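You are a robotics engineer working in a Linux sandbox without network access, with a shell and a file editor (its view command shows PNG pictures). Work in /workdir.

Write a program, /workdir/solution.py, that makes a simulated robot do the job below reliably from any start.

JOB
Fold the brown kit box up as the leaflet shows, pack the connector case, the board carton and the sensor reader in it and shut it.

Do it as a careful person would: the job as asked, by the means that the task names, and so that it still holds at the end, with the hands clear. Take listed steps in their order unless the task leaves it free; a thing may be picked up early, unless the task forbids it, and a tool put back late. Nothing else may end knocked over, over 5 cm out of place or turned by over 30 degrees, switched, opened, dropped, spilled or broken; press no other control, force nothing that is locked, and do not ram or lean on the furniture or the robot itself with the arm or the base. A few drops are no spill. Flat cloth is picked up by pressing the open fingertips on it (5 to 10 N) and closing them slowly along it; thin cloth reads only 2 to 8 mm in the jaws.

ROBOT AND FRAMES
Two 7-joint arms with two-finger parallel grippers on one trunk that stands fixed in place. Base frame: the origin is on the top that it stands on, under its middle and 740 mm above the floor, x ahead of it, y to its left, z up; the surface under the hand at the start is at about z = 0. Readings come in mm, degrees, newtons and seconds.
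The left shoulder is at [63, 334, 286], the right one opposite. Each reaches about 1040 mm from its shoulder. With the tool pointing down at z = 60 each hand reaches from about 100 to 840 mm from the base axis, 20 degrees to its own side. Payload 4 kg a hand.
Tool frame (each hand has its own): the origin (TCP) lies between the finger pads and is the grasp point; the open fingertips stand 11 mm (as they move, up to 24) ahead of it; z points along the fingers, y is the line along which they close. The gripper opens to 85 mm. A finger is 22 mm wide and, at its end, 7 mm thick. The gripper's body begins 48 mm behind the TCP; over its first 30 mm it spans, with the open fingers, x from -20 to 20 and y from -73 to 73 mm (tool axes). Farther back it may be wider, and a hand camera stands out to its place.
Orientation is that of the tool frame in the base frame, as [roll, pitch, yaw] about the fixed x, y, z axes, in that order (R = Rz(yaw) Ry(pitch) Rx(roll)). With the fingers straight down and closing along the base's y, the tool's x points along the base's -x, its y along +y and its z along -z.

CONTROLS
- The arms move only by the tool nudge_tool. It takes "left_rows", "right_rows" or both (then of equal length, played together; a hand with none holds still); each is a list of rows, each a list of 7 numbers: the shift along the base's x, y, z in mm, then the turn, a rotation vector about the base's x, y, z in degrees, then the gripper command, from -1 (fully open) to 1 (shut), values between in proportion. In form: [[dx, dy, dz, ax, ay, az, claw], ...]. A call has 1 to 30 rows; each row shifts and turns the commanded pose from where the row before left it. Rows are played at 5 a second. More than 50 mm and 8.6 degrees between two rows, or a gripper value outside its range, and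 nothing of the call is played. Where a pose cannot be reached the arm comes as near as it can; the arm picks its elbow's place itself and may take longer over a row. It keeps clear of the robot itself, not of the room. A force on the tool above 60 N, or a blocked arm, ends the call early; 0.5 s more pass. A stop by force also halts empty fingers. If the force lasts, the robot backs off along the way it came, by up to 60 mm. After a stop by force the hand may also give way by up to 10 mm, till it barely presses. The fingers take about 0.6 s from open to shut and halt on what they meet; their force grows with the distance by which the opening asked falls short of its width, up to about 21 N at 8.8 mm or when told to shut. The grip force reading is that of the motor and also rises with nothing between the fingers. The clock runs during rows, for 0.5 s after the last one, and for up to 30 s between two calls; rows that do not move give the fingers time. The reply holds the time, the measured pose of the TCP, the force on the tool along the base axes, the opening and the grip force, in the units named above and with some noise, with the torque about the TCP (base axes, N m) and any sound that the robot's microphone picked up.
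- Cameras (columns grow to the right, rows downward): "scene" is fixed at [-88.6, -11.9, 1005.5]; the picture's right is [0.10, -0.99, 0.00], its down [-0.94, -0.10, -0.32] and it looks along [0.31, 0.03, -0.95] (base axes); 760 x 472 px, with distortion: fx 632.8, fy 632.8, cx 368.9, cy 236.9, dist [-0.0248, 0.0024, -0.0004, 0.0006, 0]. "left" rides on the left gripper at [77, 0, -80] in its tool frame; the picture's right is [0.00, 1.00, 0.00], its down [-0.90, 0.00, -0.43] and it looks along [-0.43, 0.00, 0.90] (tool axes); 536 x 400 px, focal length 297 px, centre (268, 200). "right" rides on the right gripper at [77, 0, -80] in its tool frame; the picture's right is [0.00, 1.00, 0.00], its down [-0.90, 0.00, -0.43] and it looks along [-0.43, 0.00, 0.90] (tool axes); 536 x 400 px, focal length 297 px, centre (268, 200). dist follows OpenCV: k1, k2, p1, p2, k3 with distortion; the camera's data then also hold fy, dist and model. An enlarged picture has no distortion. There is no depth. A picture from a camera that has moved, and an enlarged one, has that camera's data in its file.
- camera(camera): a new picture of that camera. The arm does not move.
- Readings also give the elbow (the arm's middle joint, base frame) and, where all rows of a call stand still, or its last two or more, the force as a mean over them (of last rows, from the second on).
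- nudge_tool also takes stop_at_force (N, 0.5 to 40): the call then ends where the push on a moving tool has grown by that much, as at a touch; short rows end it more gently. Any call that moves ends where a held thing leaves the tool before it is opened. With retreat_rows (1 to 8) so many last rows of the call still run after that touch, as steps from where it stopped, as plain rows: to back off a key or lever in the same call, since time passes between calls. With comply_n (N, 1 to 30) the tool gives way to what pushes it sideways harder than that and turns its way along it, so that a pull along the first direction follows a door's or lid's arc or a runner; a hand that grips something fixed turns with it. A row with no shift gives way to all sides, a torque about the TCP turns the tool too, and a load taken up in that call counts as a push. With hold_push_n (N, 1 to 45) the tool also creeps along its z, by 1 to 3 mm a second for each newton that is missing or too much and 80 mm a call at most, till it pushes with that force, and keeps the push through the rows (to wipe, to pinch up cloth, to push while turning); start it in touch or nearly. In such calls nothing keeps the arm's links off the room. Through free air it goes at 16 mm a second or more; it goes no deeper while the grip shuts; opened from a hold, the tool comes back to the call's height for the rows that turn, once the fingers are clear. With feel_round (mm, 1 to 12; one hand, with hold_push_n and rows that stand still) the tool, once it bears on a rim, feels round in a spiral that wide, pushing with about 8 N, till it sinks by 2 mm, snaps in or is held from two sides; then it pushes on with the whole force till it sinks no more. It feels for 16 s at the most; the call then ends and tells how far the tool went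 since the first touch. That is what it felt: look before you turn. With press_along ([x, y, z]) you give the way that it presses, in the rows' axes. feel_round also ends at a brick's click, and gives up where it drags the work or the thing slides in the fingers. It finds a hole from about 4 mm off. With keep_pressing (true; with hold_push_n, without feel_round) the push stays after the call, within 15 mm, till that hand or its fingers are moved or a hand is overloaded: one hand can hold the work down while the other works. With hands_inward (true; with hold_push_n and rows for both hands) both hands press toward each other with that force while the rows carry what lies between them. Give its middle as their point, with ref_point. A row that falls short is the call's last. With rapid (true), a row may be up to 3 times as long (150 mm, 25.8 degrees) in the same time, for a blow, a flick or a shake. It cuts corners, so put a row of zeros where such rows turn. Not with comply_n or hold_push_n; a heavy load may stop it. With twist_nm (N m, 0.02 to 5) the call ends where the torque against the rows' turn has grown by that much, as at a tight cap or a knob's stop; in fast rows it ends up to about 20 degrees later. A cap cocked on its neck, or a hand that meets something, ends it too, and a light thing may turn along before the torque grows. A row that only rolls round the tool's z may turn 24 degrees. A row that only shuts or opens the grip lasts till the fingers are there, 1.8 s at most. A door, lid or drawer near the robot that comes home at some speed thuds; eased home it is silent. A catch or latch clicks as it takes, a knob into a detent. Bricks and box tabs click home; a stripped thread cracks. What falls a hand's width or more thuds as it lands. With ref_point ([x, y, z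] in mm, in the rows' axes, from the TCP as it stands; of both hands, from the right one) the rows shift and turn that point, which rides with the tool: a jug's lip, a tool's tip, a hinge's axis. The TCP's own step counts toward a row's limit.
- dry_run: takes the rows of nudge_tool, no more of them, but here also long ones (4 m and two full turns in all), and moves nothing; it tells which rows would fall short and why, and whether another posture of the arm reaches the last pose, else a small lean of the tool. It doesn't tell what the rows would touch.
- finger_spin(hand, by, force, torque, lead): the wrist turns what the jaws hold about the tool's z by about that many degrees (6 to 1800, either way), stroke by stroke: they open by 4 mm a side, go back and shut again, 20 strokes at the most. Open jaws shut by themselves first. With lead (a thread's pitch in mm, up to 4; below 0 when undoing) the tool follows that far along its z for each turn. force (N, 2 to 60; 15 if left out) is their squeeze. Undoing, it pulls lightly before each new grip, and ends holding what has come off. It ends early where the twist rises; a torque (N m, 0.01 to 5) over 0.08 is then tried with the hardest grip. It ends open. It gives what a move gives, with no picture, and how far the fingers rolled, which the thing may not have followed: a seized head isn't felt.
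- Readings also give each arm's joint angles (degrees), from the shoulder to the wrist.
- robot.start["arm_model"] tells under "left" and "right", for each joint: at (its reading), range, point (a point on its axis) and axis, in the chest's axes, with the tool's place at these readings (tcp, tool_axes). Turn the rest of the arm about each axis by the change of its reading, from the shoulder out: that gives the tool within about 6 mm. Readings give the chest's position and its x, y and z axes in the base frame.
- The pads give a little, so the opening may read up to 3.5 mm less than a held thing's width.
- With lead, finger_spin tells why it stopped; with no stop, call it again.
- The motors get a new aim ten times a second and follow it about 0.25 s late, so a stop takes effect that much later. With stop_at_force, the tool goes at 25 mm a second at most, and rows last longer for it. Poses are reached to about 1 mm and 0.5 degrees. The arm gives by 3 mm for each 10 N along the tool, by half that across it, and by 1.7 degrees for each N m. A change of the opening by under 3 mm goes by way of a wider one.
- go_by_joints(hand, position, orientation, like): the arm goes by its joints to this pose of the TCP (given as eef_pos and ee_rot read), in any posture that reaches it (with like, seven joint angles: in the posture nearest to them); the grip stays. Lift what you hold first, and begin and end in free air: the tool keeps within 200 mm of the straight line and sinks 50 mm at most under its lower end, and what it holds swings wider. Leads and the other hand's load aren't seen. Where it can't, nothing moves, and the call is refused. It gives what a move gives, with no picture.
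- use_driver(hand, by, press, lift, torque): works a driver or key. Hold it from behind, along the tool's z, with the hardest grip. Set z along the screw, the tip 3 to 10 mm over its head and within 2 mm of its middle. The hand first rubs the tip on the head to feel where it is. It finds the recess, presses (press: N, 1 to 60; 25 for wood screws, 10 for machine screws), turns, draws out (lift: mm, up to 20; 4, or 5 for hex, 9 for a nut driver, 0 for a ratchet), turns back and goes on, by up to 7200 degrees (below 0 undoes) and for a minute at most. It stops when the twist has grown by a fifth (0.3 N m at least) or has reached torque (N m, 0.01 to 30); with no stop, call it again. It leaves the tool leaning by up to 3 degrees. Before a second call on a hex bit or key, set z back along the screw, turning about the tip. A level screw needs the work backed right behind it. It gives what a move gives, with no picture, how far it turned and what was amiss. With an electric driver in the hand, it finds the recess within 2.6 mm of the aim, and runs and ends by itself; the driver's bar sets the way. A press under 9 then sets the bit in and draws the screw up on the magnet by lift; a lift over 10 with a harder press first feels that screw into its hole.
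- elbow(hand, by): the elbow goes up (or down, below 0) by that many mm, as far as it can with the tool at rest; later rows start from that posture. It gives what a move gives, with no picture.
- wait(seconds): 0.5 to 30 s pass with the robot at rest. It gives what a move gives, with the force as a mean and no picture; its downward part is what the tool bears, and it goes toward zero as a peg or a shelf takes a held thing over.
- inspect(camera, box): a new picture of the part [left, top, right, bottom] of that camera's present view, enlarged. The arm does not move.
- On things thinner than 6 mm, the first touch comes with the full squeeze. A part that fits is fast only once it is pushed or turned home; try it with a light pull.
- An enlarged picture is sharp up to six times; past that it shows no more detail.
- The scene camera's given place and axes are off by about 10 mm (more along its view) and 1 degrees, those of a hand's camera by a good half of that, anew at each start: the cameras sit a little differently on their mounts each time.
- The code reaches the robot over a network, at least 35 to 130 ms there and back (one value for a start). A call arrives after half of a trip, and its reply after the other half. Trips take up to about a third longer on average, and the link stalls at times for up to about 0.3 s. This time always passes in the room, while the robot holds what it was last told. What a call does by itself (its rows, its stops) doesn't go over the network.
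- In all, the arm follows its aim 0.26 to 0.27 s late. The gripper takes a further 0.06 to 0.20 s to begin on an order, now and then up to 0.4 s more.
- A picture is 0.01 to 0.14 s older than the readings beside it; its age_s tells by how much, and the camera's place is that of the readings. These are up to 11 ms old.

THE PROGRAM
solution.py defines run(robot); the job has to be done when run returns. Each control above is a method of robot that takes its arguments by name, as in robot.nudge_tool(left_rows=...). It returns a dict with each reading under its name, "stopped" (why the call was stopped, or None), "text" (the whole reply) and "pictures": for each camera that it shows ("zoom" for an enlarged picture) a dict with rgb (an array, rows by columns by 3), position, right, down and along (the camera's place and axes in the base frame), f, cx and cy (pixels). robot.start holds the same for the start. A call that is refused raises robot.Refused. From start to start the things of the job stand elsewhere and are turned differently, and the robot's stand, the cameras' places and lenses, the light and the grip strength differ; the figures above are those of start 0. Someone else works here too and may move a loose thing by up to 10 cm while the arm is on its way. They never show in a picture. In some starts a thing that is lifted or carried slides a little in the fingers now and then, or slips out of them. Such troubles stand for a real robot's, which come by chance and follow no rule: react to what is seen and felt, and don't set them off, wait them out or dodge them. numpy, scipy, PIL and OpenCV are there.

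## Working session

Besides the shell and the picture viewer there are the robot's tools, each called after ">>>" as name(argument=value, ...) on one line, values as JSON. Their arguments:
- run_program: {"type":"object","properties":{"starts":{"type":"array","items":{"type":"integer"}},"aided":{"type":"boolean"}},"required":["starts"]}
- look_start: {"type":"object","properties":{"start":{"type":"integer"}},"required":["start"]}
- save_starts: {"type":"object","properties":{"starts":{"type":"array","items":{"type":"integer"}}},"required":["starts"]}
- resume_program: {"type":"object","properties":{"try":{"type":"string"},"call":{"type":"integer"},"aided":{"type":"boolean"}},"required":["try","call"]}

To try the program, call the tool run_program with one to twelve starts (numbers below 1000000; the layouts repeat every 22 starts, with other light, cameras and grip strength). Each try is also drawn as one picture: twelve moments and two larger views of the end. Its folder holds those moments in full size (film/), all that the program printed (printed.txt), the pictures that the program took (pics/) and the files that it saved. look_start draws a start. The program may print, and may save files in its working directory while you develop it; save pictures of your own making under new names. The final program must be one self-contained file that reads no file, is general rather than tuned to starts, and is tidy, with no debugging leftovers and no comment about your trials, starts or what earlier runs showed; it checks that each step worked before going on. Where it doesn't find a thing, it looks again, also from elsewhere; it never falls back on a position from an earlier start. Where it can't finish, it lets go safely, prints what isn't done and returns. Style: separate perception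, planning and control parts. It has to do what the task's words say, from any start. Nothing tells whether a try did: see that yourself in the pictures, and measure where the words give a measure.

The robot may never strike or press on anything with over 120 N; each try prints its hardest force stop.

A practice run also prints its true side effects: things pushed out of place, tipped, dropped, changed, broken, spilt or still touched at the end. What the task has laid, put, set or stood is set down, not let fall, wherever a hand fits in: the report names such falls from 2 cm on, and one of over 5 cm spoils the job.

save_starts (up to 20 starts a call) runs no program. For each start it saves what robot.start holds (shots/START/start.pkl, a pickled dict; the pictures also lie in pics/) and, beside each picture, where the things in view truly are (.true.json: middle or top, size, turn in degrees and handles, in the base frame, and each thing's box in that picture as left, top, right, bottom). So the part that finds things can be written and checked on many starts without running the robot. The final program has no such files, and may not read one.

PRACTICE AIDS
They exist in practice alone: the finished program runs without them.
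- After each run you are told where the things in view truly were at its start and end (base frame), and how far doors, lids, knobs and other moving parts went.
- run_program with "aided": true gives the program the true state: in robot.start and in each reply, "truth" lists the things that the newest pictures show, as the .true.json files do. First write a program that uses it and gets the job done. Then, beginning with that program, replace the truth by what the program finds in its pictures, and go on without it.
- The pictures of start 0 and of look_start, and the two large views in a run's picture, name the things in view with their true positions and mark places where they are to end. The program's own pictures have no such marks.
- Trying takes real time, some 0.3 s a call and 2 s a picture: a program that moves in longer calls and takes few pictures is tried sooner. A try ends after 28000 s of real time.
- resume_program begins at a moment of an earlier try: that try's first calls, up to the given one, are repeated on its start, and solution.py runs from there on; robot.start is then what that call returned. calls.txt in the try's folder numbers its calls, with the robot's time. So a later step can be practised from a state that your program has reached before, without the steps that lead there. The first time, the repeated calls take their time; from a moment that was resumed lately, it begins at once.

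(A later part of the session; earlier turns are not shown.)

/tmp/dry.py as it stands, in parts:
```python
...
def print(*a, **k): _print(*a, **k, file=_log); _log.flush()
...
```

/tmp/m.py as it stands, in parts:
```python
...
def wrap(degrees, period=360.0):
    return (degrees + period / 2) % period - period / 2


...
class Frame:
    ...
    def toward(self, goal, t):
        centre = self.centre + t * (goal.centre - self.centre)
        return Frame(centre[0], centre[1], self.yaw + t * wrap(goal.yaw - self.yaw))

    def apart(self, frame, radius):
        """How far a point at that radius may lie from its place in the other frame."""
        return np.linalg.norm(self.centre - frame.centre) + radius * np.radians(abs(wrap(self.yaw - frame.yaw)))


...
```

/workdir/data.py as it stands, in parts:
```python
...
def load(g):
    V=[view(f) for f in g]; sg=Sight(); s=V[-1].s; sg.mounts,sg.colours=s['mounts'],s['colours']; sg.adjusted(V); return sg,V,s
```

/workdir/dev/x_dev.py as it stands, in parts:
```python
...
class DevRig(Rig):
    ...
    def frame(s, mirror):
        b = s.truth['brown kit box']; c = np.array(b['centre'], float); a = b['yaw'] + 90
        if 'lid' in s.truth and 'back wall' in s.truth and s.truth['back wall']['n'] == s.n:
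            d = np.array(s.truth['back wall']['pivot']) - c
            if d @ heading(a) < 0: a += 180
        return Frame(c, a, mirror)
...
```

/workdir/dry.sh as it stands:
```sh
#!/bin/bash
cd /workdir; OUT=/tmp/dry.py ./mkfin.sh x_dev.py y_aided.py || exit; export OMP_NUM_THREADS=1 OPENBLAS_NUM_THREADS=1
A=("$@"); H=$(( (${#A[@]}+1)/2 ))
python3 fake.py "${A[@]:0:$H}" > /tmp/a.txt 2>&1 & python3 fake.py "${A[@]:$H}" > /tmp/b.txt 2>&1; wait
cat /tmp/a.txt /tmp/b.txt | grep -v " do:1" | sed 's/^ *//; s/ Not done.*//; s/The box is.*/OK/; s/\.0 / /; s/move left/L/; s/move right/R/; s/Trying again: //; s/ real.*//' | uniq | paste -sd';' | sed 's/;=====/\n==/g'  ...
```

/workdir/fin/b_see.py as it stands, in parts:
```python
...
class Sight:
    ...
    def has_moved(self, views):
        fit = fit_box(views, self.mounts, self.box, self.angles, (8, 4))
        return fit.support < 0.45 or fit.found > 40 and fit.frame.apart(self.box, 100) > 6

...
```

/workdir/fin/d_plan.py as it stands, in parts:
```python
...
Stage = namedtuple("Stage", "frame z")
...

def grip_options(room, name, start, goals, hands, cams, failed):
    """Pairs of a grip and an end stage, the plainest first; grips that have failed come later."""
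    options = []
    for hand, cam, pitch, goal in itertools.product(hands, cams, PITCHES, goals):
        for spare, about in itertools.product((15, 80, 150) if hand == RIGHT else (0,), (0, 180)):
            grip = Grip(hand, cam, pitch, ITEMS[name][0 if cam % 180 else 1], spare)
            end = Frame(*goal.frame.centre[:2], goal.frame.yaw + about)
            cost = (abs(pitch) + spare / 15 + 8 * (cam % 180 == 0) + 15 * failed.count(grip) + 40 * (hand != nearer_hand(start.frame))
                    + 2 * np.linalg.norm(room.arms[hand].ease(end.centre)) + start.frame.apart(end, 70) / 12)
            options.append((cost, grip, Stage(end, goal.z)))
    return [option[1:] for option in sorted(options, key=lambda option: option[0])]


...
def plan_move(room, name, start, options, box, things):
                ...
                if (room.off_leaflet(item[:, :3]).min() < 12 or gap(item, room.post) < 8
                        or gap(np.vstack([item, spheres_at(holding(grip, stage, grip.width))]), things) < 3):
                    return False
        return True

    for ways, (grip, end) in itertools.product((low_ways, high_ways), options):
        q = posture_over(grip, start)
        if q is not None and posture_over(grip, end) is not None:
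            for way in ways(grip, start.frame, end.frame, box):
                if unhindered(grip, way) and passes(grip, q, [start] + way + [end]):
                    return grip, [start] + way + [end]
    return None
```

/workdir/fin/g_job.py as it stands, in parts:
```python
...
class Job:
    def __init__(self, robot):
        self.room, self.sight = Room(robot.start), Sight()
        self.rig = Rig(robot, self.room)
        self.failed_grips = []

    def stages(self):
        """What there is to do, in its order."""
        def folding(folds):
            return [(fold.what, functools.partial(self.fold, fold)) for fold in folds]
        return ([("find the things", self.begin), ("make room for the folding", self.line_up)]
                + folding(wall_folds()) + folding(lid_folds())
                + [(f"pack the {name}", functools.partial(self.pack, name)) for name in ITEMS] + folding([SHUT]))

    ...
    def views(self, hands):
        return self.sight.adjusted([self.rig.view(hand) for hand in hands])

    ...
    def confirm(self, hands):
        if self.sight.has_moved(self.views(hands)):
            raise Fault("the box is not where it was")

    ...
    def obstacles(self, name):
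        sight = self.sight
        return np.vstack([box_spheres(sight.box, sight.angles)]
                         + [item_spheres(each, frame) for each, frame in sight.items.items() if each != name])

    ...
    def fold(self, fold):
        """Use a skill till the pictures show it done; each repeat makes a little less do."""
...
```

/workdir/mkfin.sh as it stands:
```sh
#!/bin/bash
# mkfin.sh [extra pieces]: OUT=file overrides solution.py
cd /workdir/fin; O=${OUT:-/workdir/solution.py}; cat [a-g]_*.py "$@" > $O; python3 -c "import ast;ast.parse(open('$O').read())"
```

```bash
cd /workdir; python3 - <<'E'
import re
p='fin/b_see.py'; s=open(p).read()
s=s.replace("return fit.support < 0.45 or fit.found > 40 and fit.frame.apart(self.box, 100) > 6","return fit.support < 0.28 or fit.found > 25 and fit.frame.apart(self.box, 100) > 6")
open(p,'w').write(s)
p='fin/d_plan.py'; s=open(p).read()
s=s.replace('''def grip_options(room''','''def with_half_turns(stages):
    """With a stage added in the middle of each wide turn, which settles the way round."""
    result = stages[:1]
    for a, b in zip(stages, stages[1:]):
        wide = abs(wrap(b.frame.yaw - a.frame.yaw)) > 120
        result += [Stage(a.frame.toward(b.frame, 0.5), (a.z + b.z) / 2), b] if wide else [b]
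    return result


def grip_options(room''')
s=s.replace("for way in ways(grip, start.frame, end.frame, box):\n","for way in map(with_half_turns, ways(grip, start.frame, end.frame, box)):\n")
open(p,'w').write(s)
p='fin/g_job.py'; s=open(p).read()
s=s.replace("        self.failed_grips = []\n","        self.failed_grips, self.alarms = [], 0\n")
s=s.replace('''        if self.sight.has_moved(self.views(hands)):
            raise Fault''','''        """A glance from close by; shadows can mislead it, so after two alarms in one fold the full look alone counts."""
        if self.alarms < 2 and self.sight.has_moved(self.views(hands)):
            self.alarms += 1
            raise Fault''')
s=s.replace('''        sight = self.sight
        for leeway in''','''        sight, self.alarms = self.sight, 0
        for leeway in''')
open(p,'w').write(s)
E
for s in 3 4 5 7 9 16 17; do grep -h "conn=\|boar=\|sens=\|box=" runs/058_start$s/log.txt | python3 -c "
import sys,re
d={}
for l in sys.stdin:
    for k,v in re.findall(r'(conn|boar|sens|box)=\(([^)]*)\)',l): d[k]=v
print($s,d)"; done; time ./dry.sh 0 1 2 3 4 5 6 7 9 16 17 18
```

```text
3 {'box': '242 -51 2 y-3', 'conn': '200 -45 12 y177', 'boar': '275 -50 12 y177', 'sens': '234 -41 12 y177'}
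4 {'box': '241 -50 2 y-3', 'conn': '199 -46 12 y177', 'boar': '275 -49 12 y-3', 'sens': '233 -43 12 y177'}
5 {'box': '236 -50 2 y-2', 'conn': '195 -48 12 y178', 'boar': '271 -50 12 y-2', 'sens': '230 -43 12 y-1'}
7 {'box': '243 -49 2 y-2', 'conn': '202 -44 12 y-1', 'boar': '276 -46 12 y178', 'sens': '237 -41 12 y178'}
9 {'box': '240 -50 2 y-1', 'conn': '197 -44 12 y-2', 'boar': '273 -45 12 y179', 'sens': '233 -42 12 y-179'}
16 {'box': '240 -49 2 y-1', 'conn': '197 -48 12 y178', 'boar': '272 -48 12 y179', 'sens': '230 -42 12 y178'}
17 {'box': '243 -49 2 y-1', 'conn': '200 -45 12 y-2', 'boar': '277 -45 12 y-2', 'sens': '234 -41 12 y-1'}
===== 0;L 90 9 32 0 z10 n4 272 316 > 322 278;R 180 9 66 15 z10 n4 236 -201 > 325 -245;L -90 14 48 0 z26 n4 183 201 > 322 355;L 90 0 32 0 z49 n7 322 278 > 198 -49;L -90 0 48 0 z49 n7 322 355 > 274 -49;R 0 0 66 15 z49 n4 325 -245 > 232 -46;OK;END #451 t805
== 1;L 90 0 48 0 z10 n4 300 427 > 322 355;L 180 27 70 0 z10 n5 178 377 > 322 278;R 0 20 66 15 z10 n4 112 -118 > 325 -245;! slide slide:1317 2 r-leaf | 0 lj4;L -90 0 32 0 z49 n7 322 278 > 198 -49;L 90 0 48 0 z49 n7 322 355 > 274 -49;R 0 4 66 80 z49 n4 325 -245 > 232 -46;! shut shut:1578 -2.5 r-lamp | 6 rj4;OK;END #456 t831
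== 2;!  begin:1688 -45.5 r-lamp | 30 lj7;L 90 0 32 0 z10 n4 323 147 > 322 278;R 0 27 66 15 z10 n4 160 -264 > 325 -245;L -90 4 48 0 z26 n4 228 163 > 322 355;L 90 0 32 0 z49 n7 322 278 > 198 -49;L -90 0 48 0 z49 n7 322 355 > 274 -49;R 0 0 66 15 z49 n4 325 -245 > 232 -46;OK;END #451 t807
== 3;!  begin:1688 -0.5 r-lamp | 23 lj7;L -90 0 48 0 z10 n4 351 198 > 322 355;R -90 0 28 15 z10 n4 328 -178 > 325 -245;L 90 9 32 0 z10 n4 257 265 > 322 278;L 90 0 32 0 z49 n7 322 278 > 198 -49;L -90 0 48 0 z49 n7 322 355 > 274 -49;R 0 0 66 15 z49 n4 325 -245 > 232 -46;OK;END #450 t794
== 4;L 90 9 48 0 z10 n4 291 377 > 322 355;L 180 27 70 0 z10 n4 184 381 > 322 278;R 180 -4 66 150 z26 n5 80 -81 > 325 -245;! slide slide:1317 -5 r-leaf | 0 lj4;L 90 0 32 0 z49 n7 322 278 > 198 -49;L 90 0 48 0 z49 n7 322 355 > 274 -49;R 0 4 66 80 z49 n4 325 -245 > 232 -46;! shut shut:1578 -2.5 r-lamp | 6 rj4;OK;END #456 t843
== 5;!  begin:1688 -13.5 r-lamp | 24 rj7;L 90 0 48 0 z10 n4 285 93 > 322 278;L 180 20 70 0 z26 n5 64 165 > 322 355;L -90 0 32 0 z49 n7 322 355 > 198 -49;L 90 0 48 0 z49 n7 322 278 > 274 -49;R 0 0 66 15 z49 n4 311 -263 > 232 -46;OK;END #442 t782
== 6;!  begin:1688 -10.5 r-lamp | 18 lj7;R 90 14 28 15 z10 n4 267 -304 > 245 -245;L -90 20 48 0 z10 n4 238 309 > 322 278;L 0 45 70 0 z10 n4 3 176 > 322 355;R 0 -20 66 15 z10 n4 245 -245 > 325 -245;! pick_and_place sensor reader move_item:1614 -2 r-leaf | 16 rj4;L 90 0 32 0 z49 n7 322 355 > 198 -49;L -90 0 48 0 z49 n7 322 278 > 274 -49;R 0 -20 66 15 z49 n4 325 -245 > 232 -46;! pick_and_place sensor reader move_item:1601 -4 r-leaf | 16 rj4;OK;END #464 t834
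== 7;L -90 20 48 0 z10 n4 239 339 > 322 355;L 90 0 32 0 z10 n4 320 218 > 322 278;R -90 14 28 150 z10 n4 242 -243 > 245 -245;R 0 20 66 15 z10 n4 245 -245 > 325 -245;L 90 0 32 0 z49 n7 322 278 > 198 -49;L -90 0 48 0 z49 n7 322 355 > 274 -49;R 0 4 66 80 z49 n4 325 -245 > 232 -46;! shut shut:1578 -2.5 r-lamp | 6 rj4;OK;END #466 t851
== 9;L 90 4 48 0 z10 n4 283 220 > 322 278;L 0 36 70 0 z10 n4 65 210 > 322 355;R 0 14 66 15 z10 n4 23 -122 > 325 -245;L 90 0 32 0 z49 n7 322 355 > 198 -49;L 90 0 48 0 z49 n7 322 278 > 274 -49;R 0 0 66 15 z49 n4 325 -245 > 232 -46;OK;END #453 t817
== 16;L -90 9 48 0 z10 n4 242 431 > 322 278;L 0 27 70 0 z10 n4 192 318 > 322 355;R 0 9 66 15 z10 n4 191 -109 > 325 -245;L 90 0 32 0 z49 n7 322 355 > 198 -49;L -90 0 48 0 z49 n7 322 278 > 274 -49;R 0 4 66 80 z49 n4 325 -245 > 232 -46;! shut shut:1578 -2.5 r-lamp | 6 rj4;OK;END #456 t829
== 17;!  begin:1688 -10.5 r-lamp | 27 lj6;L -90 14 32 0 z10 n4 243 218 > 322 278;L 90 20 48 0 z26 n4 123 188 > 322 355;R 0 20 66 15 z10 n5 52 -188 > 325 -245;L -90 0 32 0 z49 n7 322 278 > 198 -49;L 90 0 48 0 z49 n7 322 355 > 274 -49;R 0 0 66 15 z49 n4 325 -245 > 232 -46;OK;END #452 t801
== 18;L -90 27 32 0 z10 n4 254 303 > 240 285;R 0 4 66 80 z10 n4 286 -95 > 325 -245;L -90 0 48 0 z10 n4 348 370 > 322 355;L -90 14 32 0 z80 n7 240 285 > 198 -49;L -90 0 48 0 z49 n7 322 355 > 274 -49;R 0 4 66 80 z49 n4 325 -245 > 232 -46;! shut shut:1578 -2.5 r-lamp | 6 rj4;OK;END #458 t848
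real	7m24.993s
user	12m55.105s
sys	0m21.876s
```

View /workdir/runs/058_start9/film.png

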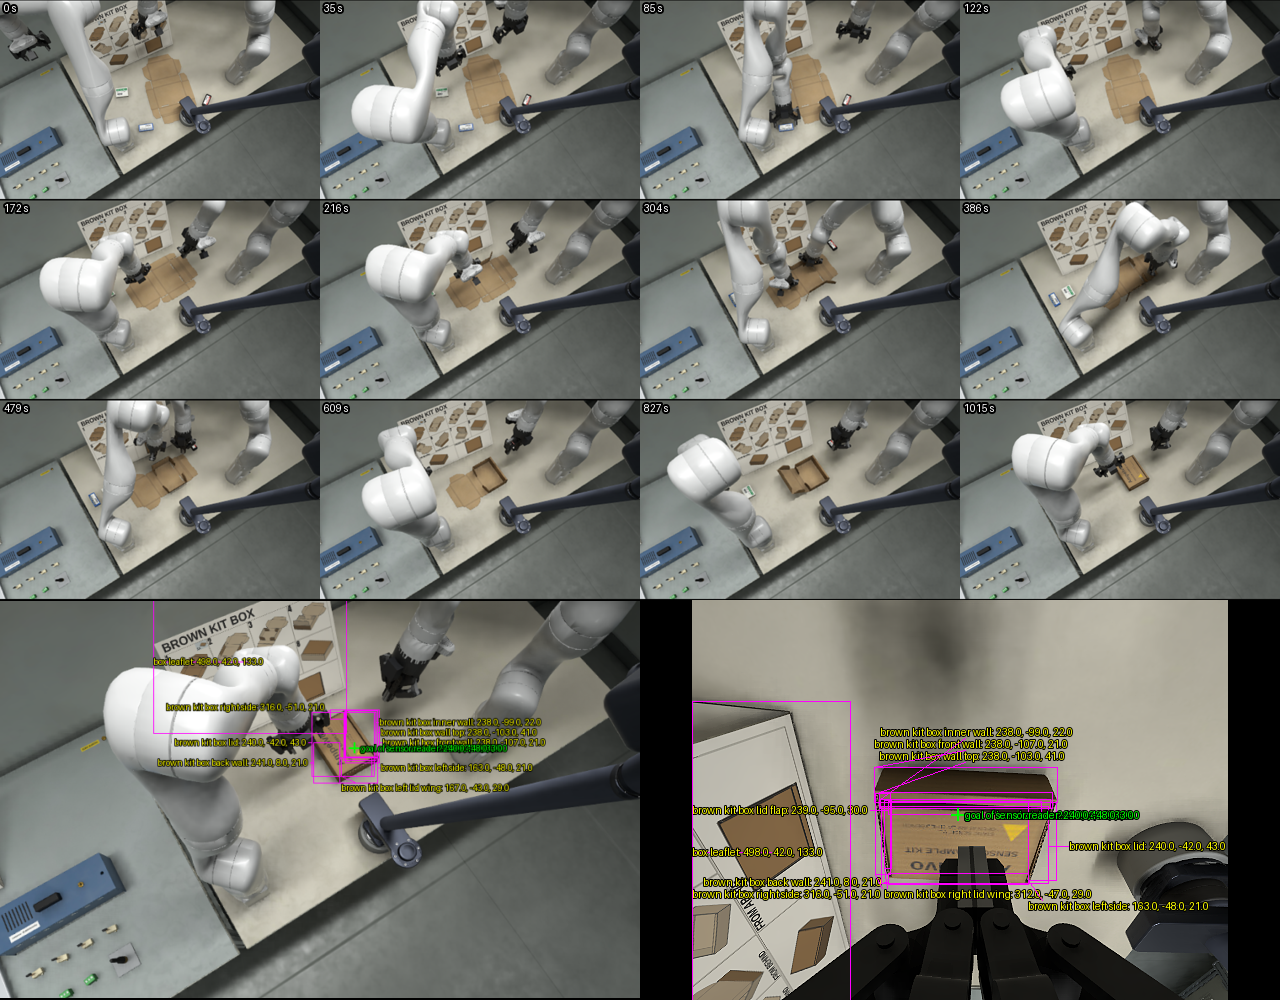

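```bash
cd /workdir; cat lay.py | head -30; ls shots; python3 - <<'E'
import json,glob
for s in range(22):
    T={}
    for f in glob.glob(f'shots/{s}/pics/*.true.json'):
        d=json.load(open(f)); d=d if isinstance(d,list) else d.get('things',d)
        for t in d: T[t['name']]=t
    print(s,[(n[:5],[round(x) for x in T[n]['centre'][:2]],round(T[n].get('yaw',0))) for n in ('brown kit box','connector case','board carton','sensor reader','box leaflet') if n in T])
E
./mkfin.sh x_dev.py y_log.py
```

```text
import json,numpy as np,cv2
def things(n):
    T={}
    for c in('scene','left','right'):
        for t in json.load(open(f'/workdir/shots/{n}/pics/000_{c}.true.json'))['things']: T[t['name']]=t
    return T
half=[(0,-141.5),(70,-138.5),(73,-103),(76.5,-56),(79.5,-102),(103,-102),(114,-78),(115.5,-53),(115.5,53),(114,78),(103,98),(79.5,98),(76.5,57),(72,100),(95,115),(102,133),(102,181),(72,192),(66,199),(55,228.5),(0,228.5)]
OUT=np.array(half+[(-u,v) for u,v in half[::-1]])
def rot(a): a=np.radians(a); return np.array([[np.cos(a),-np.sin(a)],[np.sin(a),np.cos(a)]])
def P(p): p=np.atleast_2d(p); return np.round(np.c_[(560-p[:,1]),(560-p[:,0])]*0.33).astype(np.int32)
if __name__=='__main__':
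  tiles=[]
  for n in range(22):
    T=things(n); im=np.full((235,370,3),255,np.uint8)
    b=T['brown kit box']; cv2.fillPoly(im,[P(OUT@rot(b['yaw']).T+b['centre'][:2])],(120,170,210))
    cv2.polylines(im,[P(OUT+(232,-30))],True,(150,150,150))
    s=''
    for name,col,sz in(('connector case',(255,0,0),None),('board carton',(0,160,0),None),('sensor reader',(0,0,220),None)):
        if name not in T: s+=' no '+name; continue
        t=T[name]; a,c=np.array(t['size'][:2])/2
        cv2.fillPoly(im,[P(np.array([(a,c),(a,-c),(-a,-c),(-a,c)])@rot(t['yaw']).T+t['centre'][:2])],col); s+=' | %s %s y%d'%(name[:4],np.round(t['centre'][:2]).astype(int),t['yaw'])
    t=T['box leaflet']; aw=rot(t['yaw']+90)[:,0]; f=np.array(t['centre'][:2])-96.5*aw; e=np.array([-aw[1],aw[0]])
    cv2.polylines(im,[P([f-215*e,f+215*e])],False,(0,0,0),2)
    for c,r in(((0,0),45),((63,334),50),((63,-334),50)): cv2.circle(im,tuple(map(int,P(c)[0])),int(r*.33),(90,90,90),-1)
    cv2.putText(im,str(n),(4,16),0,.55,(0,0,0),1); cv2.rectangle(im,(0,0),(369,234),(0,0,0))
    tiles.append(im); print(n,np.round(b['centre'][:2]),b['yaw'],s,[k for k in T if 'brown' not in k and k not in('connector case','board carton','sensor reader','box leaflet')])
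  tiles+=[tiles[0]*0]*2
  cv2.imwrite('v/a.png',np.vstack([np.hstack(tiles[i:i+4]) for i in range(0,24,4)]))
  print(T['connector case'],T['board carton'],T['sensor reader'],T['box leaflet'])
0
1
10
11
12
13
14
15
16
17
18
19
2
20
21
3
4
5
6
7
8
9
0 [('brown', [152, -25], -60), ('conne', [272, 316], -127), ('board', [183, 201], 22), ('senso', [236, -201], -159), ('box l', [518, -38], -89)]
1 [('brown', [78, 160], -125), ('conne', [178, 377], 160), ('board', [300, 427], -144), ('senso', [112, -118], -5), ('box l', [488, 164], -92)]
2 [('brown', [158, 11], -115), ('conne', [323, 147], -168), ('board', [228, 163], 104), ('senso', [160, -264], 66), ('box l', [498, 87], -96)]
3 [('brown', [154, -48], -60), ('conne', [257, 265], -138), ('board', [351, 198], 164), ('senso', [328, -178], 67), ('box l', [504, 0], -90)]
4 [('brown', [69, 165], -115), ('conne', [184, 381], -169), ('board', [291, 377], -137), ('senso', [80, -81], 139), ('box l', [483, 42], -93)]
5 [('brown', [169, -64], -92), ('conne', [64, 165], 88), ('board', [285, 93], -120), ('senso', [311, -263], -24), ('box l', [499, 90], -84)]
6 [('brown', [146, 22], -80), ('conne', [3, 176], -16), ('board', [238, 309], 127), ('senso', [267, -304], -68), ('box l', [483, -78], -97)]
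7 [('brown', [167, 18], -2), ('conne', [320, 218], -154), ('board', [239, 339], 129), ('senso', [242, -243], 148), ('box l', [514, 119], -92)]
8 [('brown', [168, 41], -86), ('conne', [187, 213], -55), ('board', [329, 258], 63), ('senso', [242, -207], -148), ('box l', [504, -36], -95)]
9 [('brown', [147, 15], -106), ('conne', [65, 210], -24), ('board', [283, 220], 156), ('senso', [23, -122], 32), ('box l', [498, 42], -94)]
10 [('brown', [148, 14], -83), ('conne', [132, 195], 86), ('board', [269, 181], -150), ('senso', [180, -172], -5), ('box l', [500, -17], -96)]
11 [('brown', [159, 128], -115), ('conne', [187, 338], 137), ('board', [334, 268], -94), ('senso', [163, -170], -83), ('box l', [500, 54], -87)]
12 [('brown', [131, 4], -83), ('conne', [276, 326], -15), ('board', [158, 235], -81), ('senso', [177, -177], 169), ('box l', [493, 21], -96)]
13 [('brown', [138, -8], -108), ('conne', [306, 97], 104), ('board', [308, 235], -98), ('senso', [199, -285], -37), ('box l', [491, -30], -90)]
14 [('brown', [124, 28], -92), ('conne', [286, 216], -98), ('board', [139, 225], 130), ('senso', [204, -179], 123), ('box l', [485, 51], -88)]
15 [('brown', [168, -56], -78), ('conne', [160, 123], 104), ('board', [306, 220], 128), ('senso', [304, -218], 88), ('box l', [492, -4], -84)]
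16 [('brown', [94, 139], -90), ('conne', [192, 318], -4), ('board', [242, 431], 134), ('senso', [191, -109], 135), ('box l', [490, 121], -84)]
17 [('brown', [176, -1], -98), ('conne', [243, 218], -1), ('board', [123, 188], 168), ('senso', [52, -188], 93), ('box l', [512, 126], -89)]
18 [('brown', [146, 130], -116), ('conne', [254, 303], 160), ('board', [348, 370], 163), ('senso', [286, -95], 136), ('box l', [483, 94], -80)]
19 [('brown', [140, -18], -93), ('conne', [161, 313], 82), ('board', [168, 188], -129), ('senso', [245, -329], 17), ('box l', [482, -37], -98)]
20 [('brown', [147, 22], -103), ('conne', [313, 151], 88), ('board', [247, 246], 127), ('senso', [178, -184], 16), ('box l', [487, 43], -91)]
21 [('brown', [151, 26], -108), ('conne', [208, 262], -3), ('board', [322, 240], 1), ('senso', [128, -153], 111), ('box l', [481, -58], -90)]
```

>>> run_program(starts=[8,10,11,12,13,14,15,18,19,20,21,1], aided=true)

```text
start 8: the program ran to its end; ended at 927 s after 439 calls; force stops 0; side effects: none; picture: runs/073_start8/film.png
truly, at the start (base frame, mm): brown kit box middle [168.0, 41.0, 2.0], turned -86.0 degrees; connector case middle [187.0, 213.0, 9.0], turned -55.0 degrees; brown kit box inside top [170.0, 41.0, 3.0], turned -86.0 degrees; board carton middle [329.0, 258.0, 9.0], turned 63.0 degrees; sensor reader middle [242.0, -207.0, 9.0], turned -148.0 degrees; box leaflet middle [504.0, -36.0, 133.0], turned -95.0 degrees; brown kit box right lid wing middle [324.0, -34.0, 2.0], turned to 0.0 degrees (shut 90.0, open 0.0); brown kit box lid flap middle [381.0, 57.0, 2.0], turned to 0.0 degrees (shut 90.0, open 0.0); brown kit box lid middle [315.0, 52.0, 2.0], turned to -0.0 degrees (shut 90.0, open 0.0); brown kit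 box right back ear middle [251.0, -49.0, 2.0], turned to 0.0 degrees (shut 90.0, open 0.0); brown kit box back wall middle [244.0, 47.0, 2.0], turned to -0.0 degrees (shut 90.0, open 0.0); brown kit box left lid wing middle [311.0, 138.0, 2.0], turned to 0.0 degrees (shut 90.0, open 0.0); brown kit box right side middle [175.0, -55.0, 2.0], turned to 0.0 degrees (shut 90.0, open 0.0); hub hood middle [245.0, 725.0, 40.0], turned -90.0 degrees; brown kit box left back ear middle [236.0, 142.0, 2.0], turned to 0.0 degrees (shut 90.0, open 0.0)
truly, at the end (base frame, mm): brown kit box middle [236.0, -51.0, 2.0], turned -2.0 degrees; brown kit box inside top [237.0, -49.0, 3.0], turned -2.0 degrees; brown kit box wall top middle [235.0, -105.0, 41.0], turned to 82.1 degrees (shut 90.0, open 0.0); brown kit box lid flap middle [235.0, -96.0, 29.0], turned to 87.5 degrees (shut 90.0, open 0.0); brown kit box front wall middle [234.0, -108.0, 21.0], turned to 89.2 degrees (shut 90.0, open 0.0); brown kit box back wall middle [239.0, 7.0, 21.0], turned to 86.5 degrees (shut 90.0, open 0.0); brown kit box inner wall middle [235.0, -101.0, 22.0], turned to 96.8 degrees (shut 90.0, open 0.0); brown kit box lid middle [237.0, -44.0, 42.0], turned to 91.3 degrees (shut 90.0, open 0.0); brown kit box right front ear middle [287.0, -106.0, 21.0], turned to 89.5 degrees (shut 90.0, open 0.0); brown kit box right back ear middle [293.0, 1.0, 21.0], turned to 89.2 degrees (shut 90.0, open 0.0); brown kit box left lid wing middle [164.0, -44.0, 29.0], turned to 86.8 degrees (shut 90.0, open 0.0); brown kit box right lid wing middle [309.0, -49.0, 29.0], turned to 87.6 degrees (shut 90.0, open 0.0); brown kit box left side middle [160.0, -48.0, 21.0], turned to 88.6 degrees (shut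 90.0, open 0.0); brown kit box right side middle [313.0, -54.0, 21.0], turned to 89.1 degrees (shut 90.0, open 0.0); box leaflet middle [504.0, -36.0, 133.0], turned -95.0 degrees
truly, parts that move: brown kit box right lid wing turns from 90 (shut) to 0 (open) degrees: 0 at the start, -0.2 to 165.2 on the way, 87.6 at the end; brown kit box lid flap turns from 90 (shut) to 0 (open) degrees: 0 at the start, -0.1 to 107.9 on the way, 87.5 at the end; brown kit box lid turns from 90 (shut) to 0 (open) degrees: -0 at the start, -0.1 to 91.3 on the way, 91.3 at the end; brown kit box right back ear turns from 90 (shut) to 0 (open) degrees: 0 at the start, -77.7 to 157 on the way, 89.2 at the end; brown kit box back wall turns from 90 (shut) to 0 (open) degrees: -0 at the start, -0.3 to 90.7 on the way, 86.5 at the end; brown kit box left lid wing turns from 90 (shut) to 0 (open) degrees: 0 at the start, -0.1 to 163.7 on the way, 86.8 at the end; brown kit box right side turns from 90 (shut) to 0 (open) degrees: 0 at the start, 0 to 160.7 on the way, 89.1 at the end; brown kit box left back ear turns from 90 (shut) to 0 (open) degrees: 0 at the start, -78.3 to 152.1 on the way, 89.1 at the end

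start 10: the program ran to its end; ended at 1007 s after 449 calls; force stops 0; side effects: none; picture: runs/073_start10/film.png
truly, at the start (base frame, mm): brown kit box middle [148.0, 14.0, 2.0], turned -83.0 degrees; connector case middle [132.0, 195.0, 9.0], turned 86.0 degrees; brown kit box inside top [150.0, 14.0, 3.0], turned -83.0 degrees; board carton middle [269.0, 181.0, 9.0], turned -150.0 degrees; sensor reader middle [180.0, -172.0, 9.0], turned -5.0 degrees; box leaflet middle [500.0, -17.0, 133.0], turned -96.0 degrees; brown kit box lid flap middle [360.0, 39.0, 2.0], turned to 0.0 degrees (shut 90.0, open 0.0); brown kit box right lid wing middle [307.0, -54.0, 2.0], turned to 0.0 degrees (shut 90.0, open 0.0); brown kit box lid middle [294.0, 31.0, 2.0], turned to -0.0 degrees (shut 90.0, open 0.0); brown kit box right back ear middle [234.0, -72.0, 2.0], turned to 0.0 degrees (shut 90.0, open 0.0); brown kit box left lid wing middle [286.0, 117.0, 2.0], turned to 0.0 degrees (shut 90.0, open 0.0); brown kit box back wall middle [224.0, 23.0, 2.0], turned to -0.0 degrees (shut 90.0, open 0.0); brown kit box left back ear middle [212.0, 118.0, 2.0], turned to 0.0 degrees (shut 90.0, open 0.0); brown kit box right side middle [159.0, -81.0, 2.0], turned to 0.0 degrees (shut 90.0, open 0.0); brown kit box left side middle [137.0, 110.0, 2.0], turned to 0.0 degrees (shut 90.0, open 0.0)
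truly, at the end (base frame, mm): brown kit box middle [238.0, -52.0, 2.0], turned -2.0 degrees; brown kit box inside top [238.0, -50.0, 3.0], turned -2.0 degrees; brown kit box wall top middle [236.0, -105.0, 41.0], turned to 82.9 degrees (shut 90.0, open 0.0); brown kit box lid flap middle [236.0, -97.0, 30.0], turned to 86.7 degrees (shut 90.0, open 0.0); brown kit box front wall middle [236.0, -108.0, 21.0], turned to 89.3 degrees (shut 90.0, open 0.0); brown kit box inner wall middle [236.0, -102.0, 22.0], turned to 96.9 degrees (shut 90.0, open 0.0); brown kit box back wall middle [240.0, 6.0, 21.0], turned to 86.5 degrees (shut 90.0, open 0.0); brown kit box lid middle [238.0, -44.0, 43.0], turned to 91.2 degrees (shut 90.0, open 0.0); brown kit box right front ear middle [289.0, -107.0, 21.0], turned to 89.5 degrees (shut 90.0, open 0.0); brown kit box right back ear middle [294.0, 0.0, 21.0], turned to 89.2 degrees (shut 90.0, open 0.0); brown kit box left lid wing middle [166.0, -45.0, 29.0], turned to 88.4 degrees (shut 90.0, open 0.0); brown kit box right lid wing middle [311.0, -50.0, 29.0], turned to 87.2 degrees (shut 90.0, open 0.0); brown kit box right side middle [314.0, -54.0, 21.0], turned to 89.5 degrees (shut 90.0, open 0.0); brown kit box left side middle [161.0, -49.0, 21.0], turned to 88.6 degrees (shut 90.0, open 0.0); box leaflet middle [500.0, -17.0, 133.0], turned -96.0 degrees
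truly, parts that move: brown kit box lid flap turns from 90 (shut) to 0 (open) degrees: 0 at the start, 0 to 108.9 on the way, 86.7 at the end; brown kit box right lid wing turns from 90 (shut) to 0 (open) degrees: 0 at the start, 0 to 165.3 on the way, 87.2 at the end; brown kit box lid turns from 90 (shut) to 0 (open) degrees: -0 at the start, -0.1 to 91.2 on the way, 91.2 at the end; brown kit box right back ear turns from 90 (shut) to 0 (open) degrees: 0 at the start, -78.5 to 158 on the way, 89.2 at the end; brown kit box left lid wing turns from 90 (shut) to 0 (open) degrees: 0 at the start, 0 to 163.6 on the way, 88.4 at the end; brown kit box back wall turns from 90 (shut) to 0 (open) degrees: -0 at the start, -0.2 to 90.7 on the way, 86.5 at the end; brown kit box left back ear turns from 90 (shut) to 0 (open) degrees: 0 at the start, -73.2 to 152.7 on the way, 89.2 at the end; brown kit box right side turns from 90 (shut) to 0 (open) degrees: 0 at the start, 0 to 160.8 on the way, 89.5 at the end

start 11: the program ran to its end; ended at 1029 s after 469 calls; force stops 0; side effects: none; picture: runs/073_start11/film.png
truly, at the start (base frame, mm): brown kit box middle [159.0, 128.0, 2.0], turned -115.0 degrees; connector case middle [187.0, 338.0, 9.0], turned 137.0 degrees; board carton middle [334.0, 268.0, 9.0], turned -94.0 degrees; sensor reader middle [163.0, -170.0, 9.0], turned -83.0 degrees; box leaflet middle [500.0, 54.0, 133.0], turned -87.0 degrees; brown kit box lid flap middle [353.0, 37.0, 2.0], turned to 0.0 degrees (shut 90.0, open 0.0); brown kit box lid middle [293.0, 66.0, 2.0], turned to -0.0 degrees (shut 90.0, open 0.0); brown kit box left lid wing middle [331.0, 142.0, 2.0], turned to 0.0 degrees (shut 90.0, open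 0.0); brown kit box right lid wing middle [258.0, -13.0, 2.0], turned to 0.0 degrees (shut 90.0, open 0.0); brown kit box back wall middle [228.0, 96.0, 2.0], turned to -0.0 degrees (shut 90.0, open 0.0); brown kit box left back ear middle [268.0, 183.0, 2.0], turned to 0.0 degrees (shut 90.0, open 0.0); brown kit box right back ear middle [187.0, 10.0, 2.0], turned to 0.0 degrees (shut 90.0, open 0.0); brown kit box left side middle [200.0, 215.0, 2.0], turned to 0.0 degrees (shut 90.0, open 0.0); brown kit box right side middle [118.0, 41.0, 2.0], turned to 0.0 degrees (shut 90.0, open 0.0); hub hood middle [245.0, 725.0, 40.0], turned -90.0 degrees; brown kit box front wall middle [90.0, 161.0, 2.0], turned to -0.0 degrees (shut 90.0, open 0.0)
truly, at the end (base frame, mm): brown kit box middle [238.0, -50.0, 2.0], turned -1.0 degrees; connector case middle [195.0, -45.0, 12.0], turned 178.0 degrees; brown kit box inside top [238.0, -48.0, 3.0], turned -1.0 degrees; brown kit box wall top middle [237.0, -103.0, 41.0], turned to 81.9 degrees (shut 90.0, open 0.0); brown kit box lid flap middle [237.0, -95.0, 30.0], turned to 87.6 degrees (shut 90.0, open 0.0); brown kit box front wall middle [237.0, -106.0, 21.0], turned to 89.2 degrees (shut 90.0, open 0.0); brown kit box back wall middle [239.0, 8.0, 21.0], turned to 86.5 degrees (shut 90.0, open 0.0); brown kit box inner wall middle [237.0, -99.0, 22.0], turned to 97.0 degrees (shut 90.0, open 0.0); brown kit box lid middle [238.0, -42.0, 43.0], turned to 91.0 degrees (shut 90.0, open 0.0); brown kit box right front ear middle [290.0, -104.0, 21.0], turned to 89.5 degrees (shut 90.0, open 0.0); brown kit box right back ear middle [294.0, 3.0, 21.0], turned to 89.2 degrees (shut 90.0, open 0.0); brown kit box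 left lid wing middle [165.0, -43.0, 29.0], turned to 86.7 degrees (shut 90.0, open 0.0); brown kit box right lid wing middle [311.0, -47.0, 29.0], turned to 86.8 degrees (shut 90.0, open 0.0); brown kit box right side middle [315.0, -51.0, 21.0], turned to 88.8 degrees (shut 90.0, open 0.0); brown kit box left side middle [161.0, -48.0, 21.0], turned to 88.6 degrees (shut 90.0, open 0.0); box leaflet middle [500.0, 54.0, 133.0], turned -87.0 degrees
truly, parts that move: brown kit box lid flap turns from 90 (shut) to 0 (open) degrees: 0 at the start, -0.1 to 105.9 on the way, 87.6 at the end; brown kit box lid turns from 90 (shut) to 0 (open) degrees: -0 at the start, -0 to 91 on the way, 91 at the end; brown kit box left lid wing turns from 90 (shut) to 0 (open) degrees: 0 at the start, 0 to 162.6 on the way, 86.7 at the end; brown kit box right lid wing turns from 90 (shut) to 0 (open) degrees: 0 at the start, -0.2 to 162.6 on the way, 86.8 at the end; brown kit box back wall turns from 90 (shut) to 0 (open) degrees: -0 at the start, -0.2 to 90.7 on the way, 86.5 at the end; brown kit box left back ear turns from 90 (shut) to 0 (open) degrees: 0 at the start, -78.5 to 153.3 on the way, 89.1 at the end; brown kit box right back ear turns from 90 (shut) to 0 (open) degrees: 0 at the start, -78.6 to 155.8 on the way, 89.2 at the end; brown kit box left side turns from 90 (shut) to 0 (open) degrees: 0 at the start, 0 to 160.8 on the way, 88.6 at the end

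start 12: the program ran to its end; ended at 992 s after 452 calls; force stops 0; side effects: none; picture: runs/073_start12/film.png
truly, at the start (base frame, mm): brown kit box middle [131.0, 4.0, 2.0], turned -83.0 degrees; connector case middle [276.0, 326.0, 9.0], turned -15.0 degrees; brown kit box inside top [133.0, 4.0, 3.0], turned -83.0 degrees; board carton middle [158.0, 235.0, 9.0], turned -81.0 degrees; sensor reader middle [177.0, -177.0, 9.0], turned 169.0 degrees; box leaflet middle [493.0, 21.0, 133.0], turned -96.0 degrees; brown kit box lid flap middle [343.0, 31.0, 2.0], turned to 0.0 degrees (shut 90.0, open 0.0); brown kit box right lid wing middle [290.0, -62.0, 2.0], turned to 0.0 degrees (shut 90.0, open 0.0); brown kit box lid middle [277.0, 23.0, 2.0], turned to -0.0 degrees (shut 90.0, open 0.0); brown kit box left lid wing middle [268.0, 108.0, 2.0], turned to 0.0 degrees (shut 90.0, open 0.0); brown kit box back wall middle [207.0, 14.0, 2.0], turned to -0.0 degrees (shut 90.0, open 0.0); brown kit box right back ear middle [218.0, -81.0, 2.0], turned to 0.0 degrees (shut 90.0, open 0.0); brown kit box left back ear middle [194.0, 109.0, 2.0], turned to 0.0 degrees (shut 90.0, open 0.0); brown kit box right side middle [143.0, -91.0, 2.0], turned to 0.0 degrees (shut 90.0, open 0.0); hub hood middle [245.0, 725.0, 40.0], turned -90.0 degrees; brown kit box left side middle [119.0, 100.0, 2.0], turned to 0.0 degrees (shut 90.0, open 0.0)
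truly, at the end (base frame, mm): brown kit box middle [235.0, -48.0, 2.0], turned -1.0 degrees; brown kit box inside top [235.0, -46.0, 3.0], turned -1.0 degrees; brown kit box wall top middle [234.0, -101.0, 41.0], turned to 82.1 degrees (shut 90.0, open 0.0); brown kit box lid flap middle [235.0, -93.0, 30.0], turned to 87.8 degrees (shut 90.0, open 0.0); brown kit box back wall middle [236.0, 10.0, 21.0], turned to 86.4 degrees (shut 90.0, open 0.0); brown kit box front wall middle [234.0, -105.0, 21.0], turned to 89.2 degrees (shut 90.0, open 0.0); brown kit box inner wall middle [234.0, -98.0, 22.0], turned to 96.7 degrees (shut 90.0, open 0.0); brown kit box lid middle [235.0, -40.0, 43.0], turned to 90.8 degrees (shut 90.0, open 0.0); brown kit box right front ear middle [287.0, -102.0, 22.0], turned to 89.5 degrees (shut 90.0, open 0.0); brown kit box right back ear middle [291.0, 5.0, 21.0], turned to 89.1 degrees (shut 90.0, open 0.0); brown kit box left lid wing middle [163.0, -42.0, 29.0], turned to 87.9 degrees (shut 90.0, open 0.0); brown kit box right lid wing middle [308.0, -45.0, 29.0], turned to 86.9 degrees (shut 90.0, open 0.0); brown kit box left side middle [158.0, -47.0, 21.0], turned to 88.6 degrees (shut 90.0, open 0.0); brown kit box right side middle [312.0, -49.0, 21.0], turned to 88.6 degrees (shut 90.0, open 0.0); box leaflet middle [493.0, 21.0, 133.0], turned -96.0 degrees
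truly, parts that move: brown kit box lid flap turns from 90 (shut) to 0 (open) degrees: 0 at the start, -0.1 to 119.5 on the way, 87.8 at the end; brown kit box right lid wing turns from 90 (shut) to 0 (open) degrees: 0 at the start, 0 to 163.6 on the way, 86.9 at the end; brown kit box lid turns from 90 (shut) to 0 (open) degrees: -0 at the start, -0 to 90.8 on the way, 90.8 at the end; brown kit box left lid wing turns from 90 (shut) to 0 (open) degrees: 0 at the start, 0 to 165.2 on the way, 87.9 at the end; brown kit box back wall turns from 90 (shut) to 0 (open) degrees: -0 at the start, -0.3 to 90.7 on the way, 86.4 at the end; brown kit box right back ear turns from 90 (shut) to 0 (open) degrees: 0 at the start, -76.2 to 158.1 on the way, 89.1 at the end; brown kit box left back ear turns from 90 (shut) to 0 (open) degrees: 0 at the start, -77.2 to 153.9 on the way, 89.1 at the end; brown kit box right side turns from 90 (shut) to 0 (open) degrees: 0 at the start, 0 to 160.4 on the way, 88.6 at the end

start 13: the program ran to its end; ended at 1344 s after 574 calls; force stops 0; side effects: none; picture: runs/073_start13/film.png
truly, at the start (base frame, mm): brown kit box middle [138.0, -8.0, 2.0], turned -108.0 degrees; connector case middle [306.0, 97.0, 9.0], turned 104.0 degrees; brown kit box inside top [139.0, -9.0, 3.0], turned -108.0 degrees; board carton middle [308.0, 235.0, 9.0], turned -98.0 degrees; sensor reader middle [199.0, -285.0, 9.0], turned -37.0 degrees; box leaflet middle [491.0, -30.0, 133.0], turned -90.0 degrees; brown kit box lid flap middle [341.0, -76.0, 2.0], turned to 0.0 degrees (shut 90.0, open 0.0); brown kit box right lid wing middle [253.0, -137.0, 2.0], turned to 0.0 degrees (shut 90.0, open 0.0); brown kit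 box lid middle [277.0, -55.0, 2.0], turned to -0.0 degrees (shut 90.0, open 0.0); brown kit box left lid wing middle [307.0, 26.0, 2.0], turned to 0.0 degrees (shut 90.0, open 0.0); brown kit box left back ear middle [240.0, 59.0, 2.0], turned to 0.0 degrees (shut 90.0, open 0.0); brown kit box right back ear middle [179.0, -123.0, 2.0], turned to 0.0 degrees (shut 90.0, open 0.0); brown kit box back wall middle [210.0, -32.0, 2.0], turned to -0.0 degrees (shut 90.0, open 0.0); brown kit box left side middle [168.0, 83.0, 2.0], turned to 0.0 degrees (shut 90.0, open 0.0); brown kit box right side middle [107.0, -100.0, 2.0], turned to 0.0 degrees (shut 90.0, open 0.0); brown kit box left front ear middle [94.0, 107.0, 2.0], turned to -0.0 degrees (shut 90.0, open 0.0)
truly, at the end (base frame, mm): brown kit box middle [239.0, -52.0, 2.0], turned -1.0 degrees; brown kit box inside top [239.0, -50.0, 3.0], turned -1.0 degrees; brown kit box wall top middle [238.0, -105.0, 41.0], turned to 81.9 degrees (shut 90.0, open 0.0); brown kit box lid flap middle [238.0, -97.0, 30.0], turned to 87.7 degrees (shut 90.0, open 0.0); brown kit box front wall middle [238.0, -108.0, 21.0], turned to 89.3 degrees (shut 90.0, open 0.0); brown kit box back wall middle [241.0, 6.0, 21.0], turned to 86.5 degrees (shut 90.0, open 0.0); brown kit box inner wall middle [238.0, -101.0, 22.0], turned to 96.9 degrees (shut 90.0, open 0.0); brown kit box lid middle [240.0, -44.0, 43.0], turned to 90.9 degrees (shut 90.0, open 0.0); brown kit box right front ear middle [291.0, -106.0, 21.0], turned to 89.5 degrees (shut 90.0, open 0.0); brown kit box right back ear middle [295.0, 1.0, 21.0], turned to 89.2 degrees (shut 90.0, open 0.0); brown kit box left lid wing middle [167.0, -45.0, 29.0], turned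 to 88.4 degrees (shut 90.0, open 0.0); brown kit box right lid wing middle [312.0, -49.0, 29.0], turned to 87.0 degrees (shut 90.0, open 0.0); brown kit box right side middle [316.0, -53.0, 21.0], turned to 89.2 degrees (shut 90.0, open 0.0); brown kit box left side middle [163.0, -50.0, 21.0], turned to 89.0 degrees (shut 90.0, open 0.0); box leaflet middle [491.0, -30.0, 133.0], turned -90.0 degrees
truly, parts that move: brown kit box lid flap turns from 90 (shut) to 0 (open) degrees: 0 at the start, -0.1 to 121.1 on the way, 87.7 at the end; brown kit box right lid wing turns from 90 (shut) to 0 (open) degrees: 0 at the start, -0.1 to 163.6 on the way, 87 at the end; brown kit box lid turns from 90 (shut) to 0 (open) degrees: -0 at the start, -1 to 90.9 on the way, 90.9 at the end; brown kit box left lid wing turns from 90 (shut) to 0 (open) degrees: 0 at the start, 0 to 164.6 on the way, 88.4 at the end; brown kit box left back ear turns from 90 (shut) to 0 (open) degrees: 0 at the start, -78.4 to 155.8 on the way, 89.2 at the end; brown kit box right back ear turns from 90 (shut) to 0 (open) degrees: 0 at the start, -78.3 to 157.2 on the way, 89.2 at the end; brown kit box back wall turns from 90 (shut) to 0 (open) degrees: -0 at the start, -0.3 to 90.7 on the way, 86.5 at the end; brown kit box left side turns from 90 (shut) to 0 (open) degrees: 0 at the start, 0 to 160.7 on the way, 89 at the end

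start 14: the program ran to its end; ended at 989 s after 459 calls; force stops 0; side effects: none; picture: runs/073_start14/film.png
truly, at the start (base frame, mm): brown kit box middle [124.0, 28.0, 2.0], turned -92.0 degrees; connector case middle [286.0, 216.0, 9.0], turned -98.0 degrees; brown kit box inside top [125.0, 28.0, 3.0], turned -92.0 degrees; board carton middle [139.0, 225.0, 9.0], turned 130.0 degrees; sensor reader middle [204.0, -179.0, 9.0], turned 123.0 degrees; box leaflet middle [485.0, 51.0, 133.0], turned -88.0 degrees; brown kit box lid flap middle [337.0, 20.0, 2.0], turned to 0.0 degrees (shut 90.0, open 0.0); brown kit box right lid wing middle [270.0, -64.0, 2.0], turned to 0.0 degrees (shut 90.0, open 0.0); brown kit box lid middle [271.0, 23.0, 2.0], turned to -0.0 degrees (shut 90.0, open 0.0); brown kit box left lid wing middle [277.0, 108.0, 2.0], turned to 0.0 degrees (shut 90.0, open 0.0); brown kit box back wall middle [200.0, 25.0, 2.0], turned to -0.0 degrees (shut 90.0, open 0.0); brown kit box right back ear middle [195.0, -70.0, 2.0], turned to 0.0 degrees (shut 90.0, open 0.0); brown kit box left back ear middle [203.0, 121.0, 2.0], turned to 0.0 degrees (shut 90.0, open 0.0); brown kit box right side middle [120.0, -68.0, 2.0], turned to 0.0 degrees (shut 90.0, open 0.0); brown kit box left side middle [127.0, 124.0, 2.0], turned to 0.0 degrees (shut 90.0, open 0.0)
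truly, at the end (base frame, mm): brown kit box middle [242.0, -50.0, 2.0], turned -2.0 degrees; brown kit box inside top [242.0, -49.0, 3.0], turned -2.0 degrees; brown kit box wall top middle [240.0, -104.0, 41.0], turned to 82.7 degrees (shut 90.0, open 0.0); brown kit box lid flap middle [240.0, -96.0, 30.0], turned to 87.8 degrees (shut 90.0, open 0.0); brown kit box back wall middle [243.0, 7.0, 21.0], turned to 86.4 degrees (shut 90.0, open 0.0); brown kit box front wall middle [240.0, -107.0, 21.0], turned to 89.2 degrees (shut 90.0, open 0.0); brown kit box inner wall middle [240.0, -100.0, 22.0], turned to 96.2 degrees (shut 90.0, open 0.0); brown kit box lid middle [242.0, -43.0, 43.0], turned to 90.8 degrees (shut 90.0, open 0.0); brown kit box right front ear middle [293.0, -105.0, 22.0], turned to 89.5 degrees (shut 90.0, open 0.0); brown kit box right back ear middle [298.0, 1.0, 21.0], turned to 89.1 degrees (shut 90.0, open 0.0); brown kit box left lid wing middle [170.0, -44.0, 29.0], turned to 89.0 degrees (shut 90.0, open 0.0); brown kit box right lid wing middle [314.0, -48.0, 29.0], turned to 86.8 degrees (shut 90.0, open 0.0); brown kit box left side middle [165.0, -48.0, 21.0], turned to 89.5 degrees (shut 90.0, open 0.0); brown kit box right side middle [319.0, -53.0, 21.0], turned to 88.6 degrees (shut 90.0, open 0.0); box leaflet middle [485.0, 51.0, 133.0], turned -88.0 degrees
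truly, parts that move: brown kit box lid flap turns from 90 (shut) to 0 (open) degrees: 0 at the start, -0.1 to 112.4 on the way, 87.8 at the end; brown kit box right lid wing turns from 90 (shut) to 0 (open) degrees: 0 at the start, 0 to 163.7 on the way, 86.8 at the end; brown kit box lid turns from 90 (shut) to 0 (open) degrees: -0 at the start, -0.9 to 90.8 on the way, 90.8 at the end; brown kit box left lid wing turns from 90 (shut) to 0 (open) degrees: 0 at the start, -0.1 to 165.2 on the way, 89 at the end; brown kit box back wall turns from 90 (shut) to 0 (open) degrees: -0 at the start, -0.3 to 90.7 on the way, 86.4 at the end; brown kit box right back ear turns from 90 (shut) to 0 (open) degrees: 0 at the start, -75.7 to 156.2 on the way, 89.1 at the end; brown kit box left back ear turns from 90 (shut) to 0 (open) degrees: 0 at the start, -77.8 to 157.8 on the way, 89.2 at the end; brown kit box right side turns from 90 (shut) to 0 (open) degrees: 0 at the start, 0 to 160.1 on the way, 88.6 at the end

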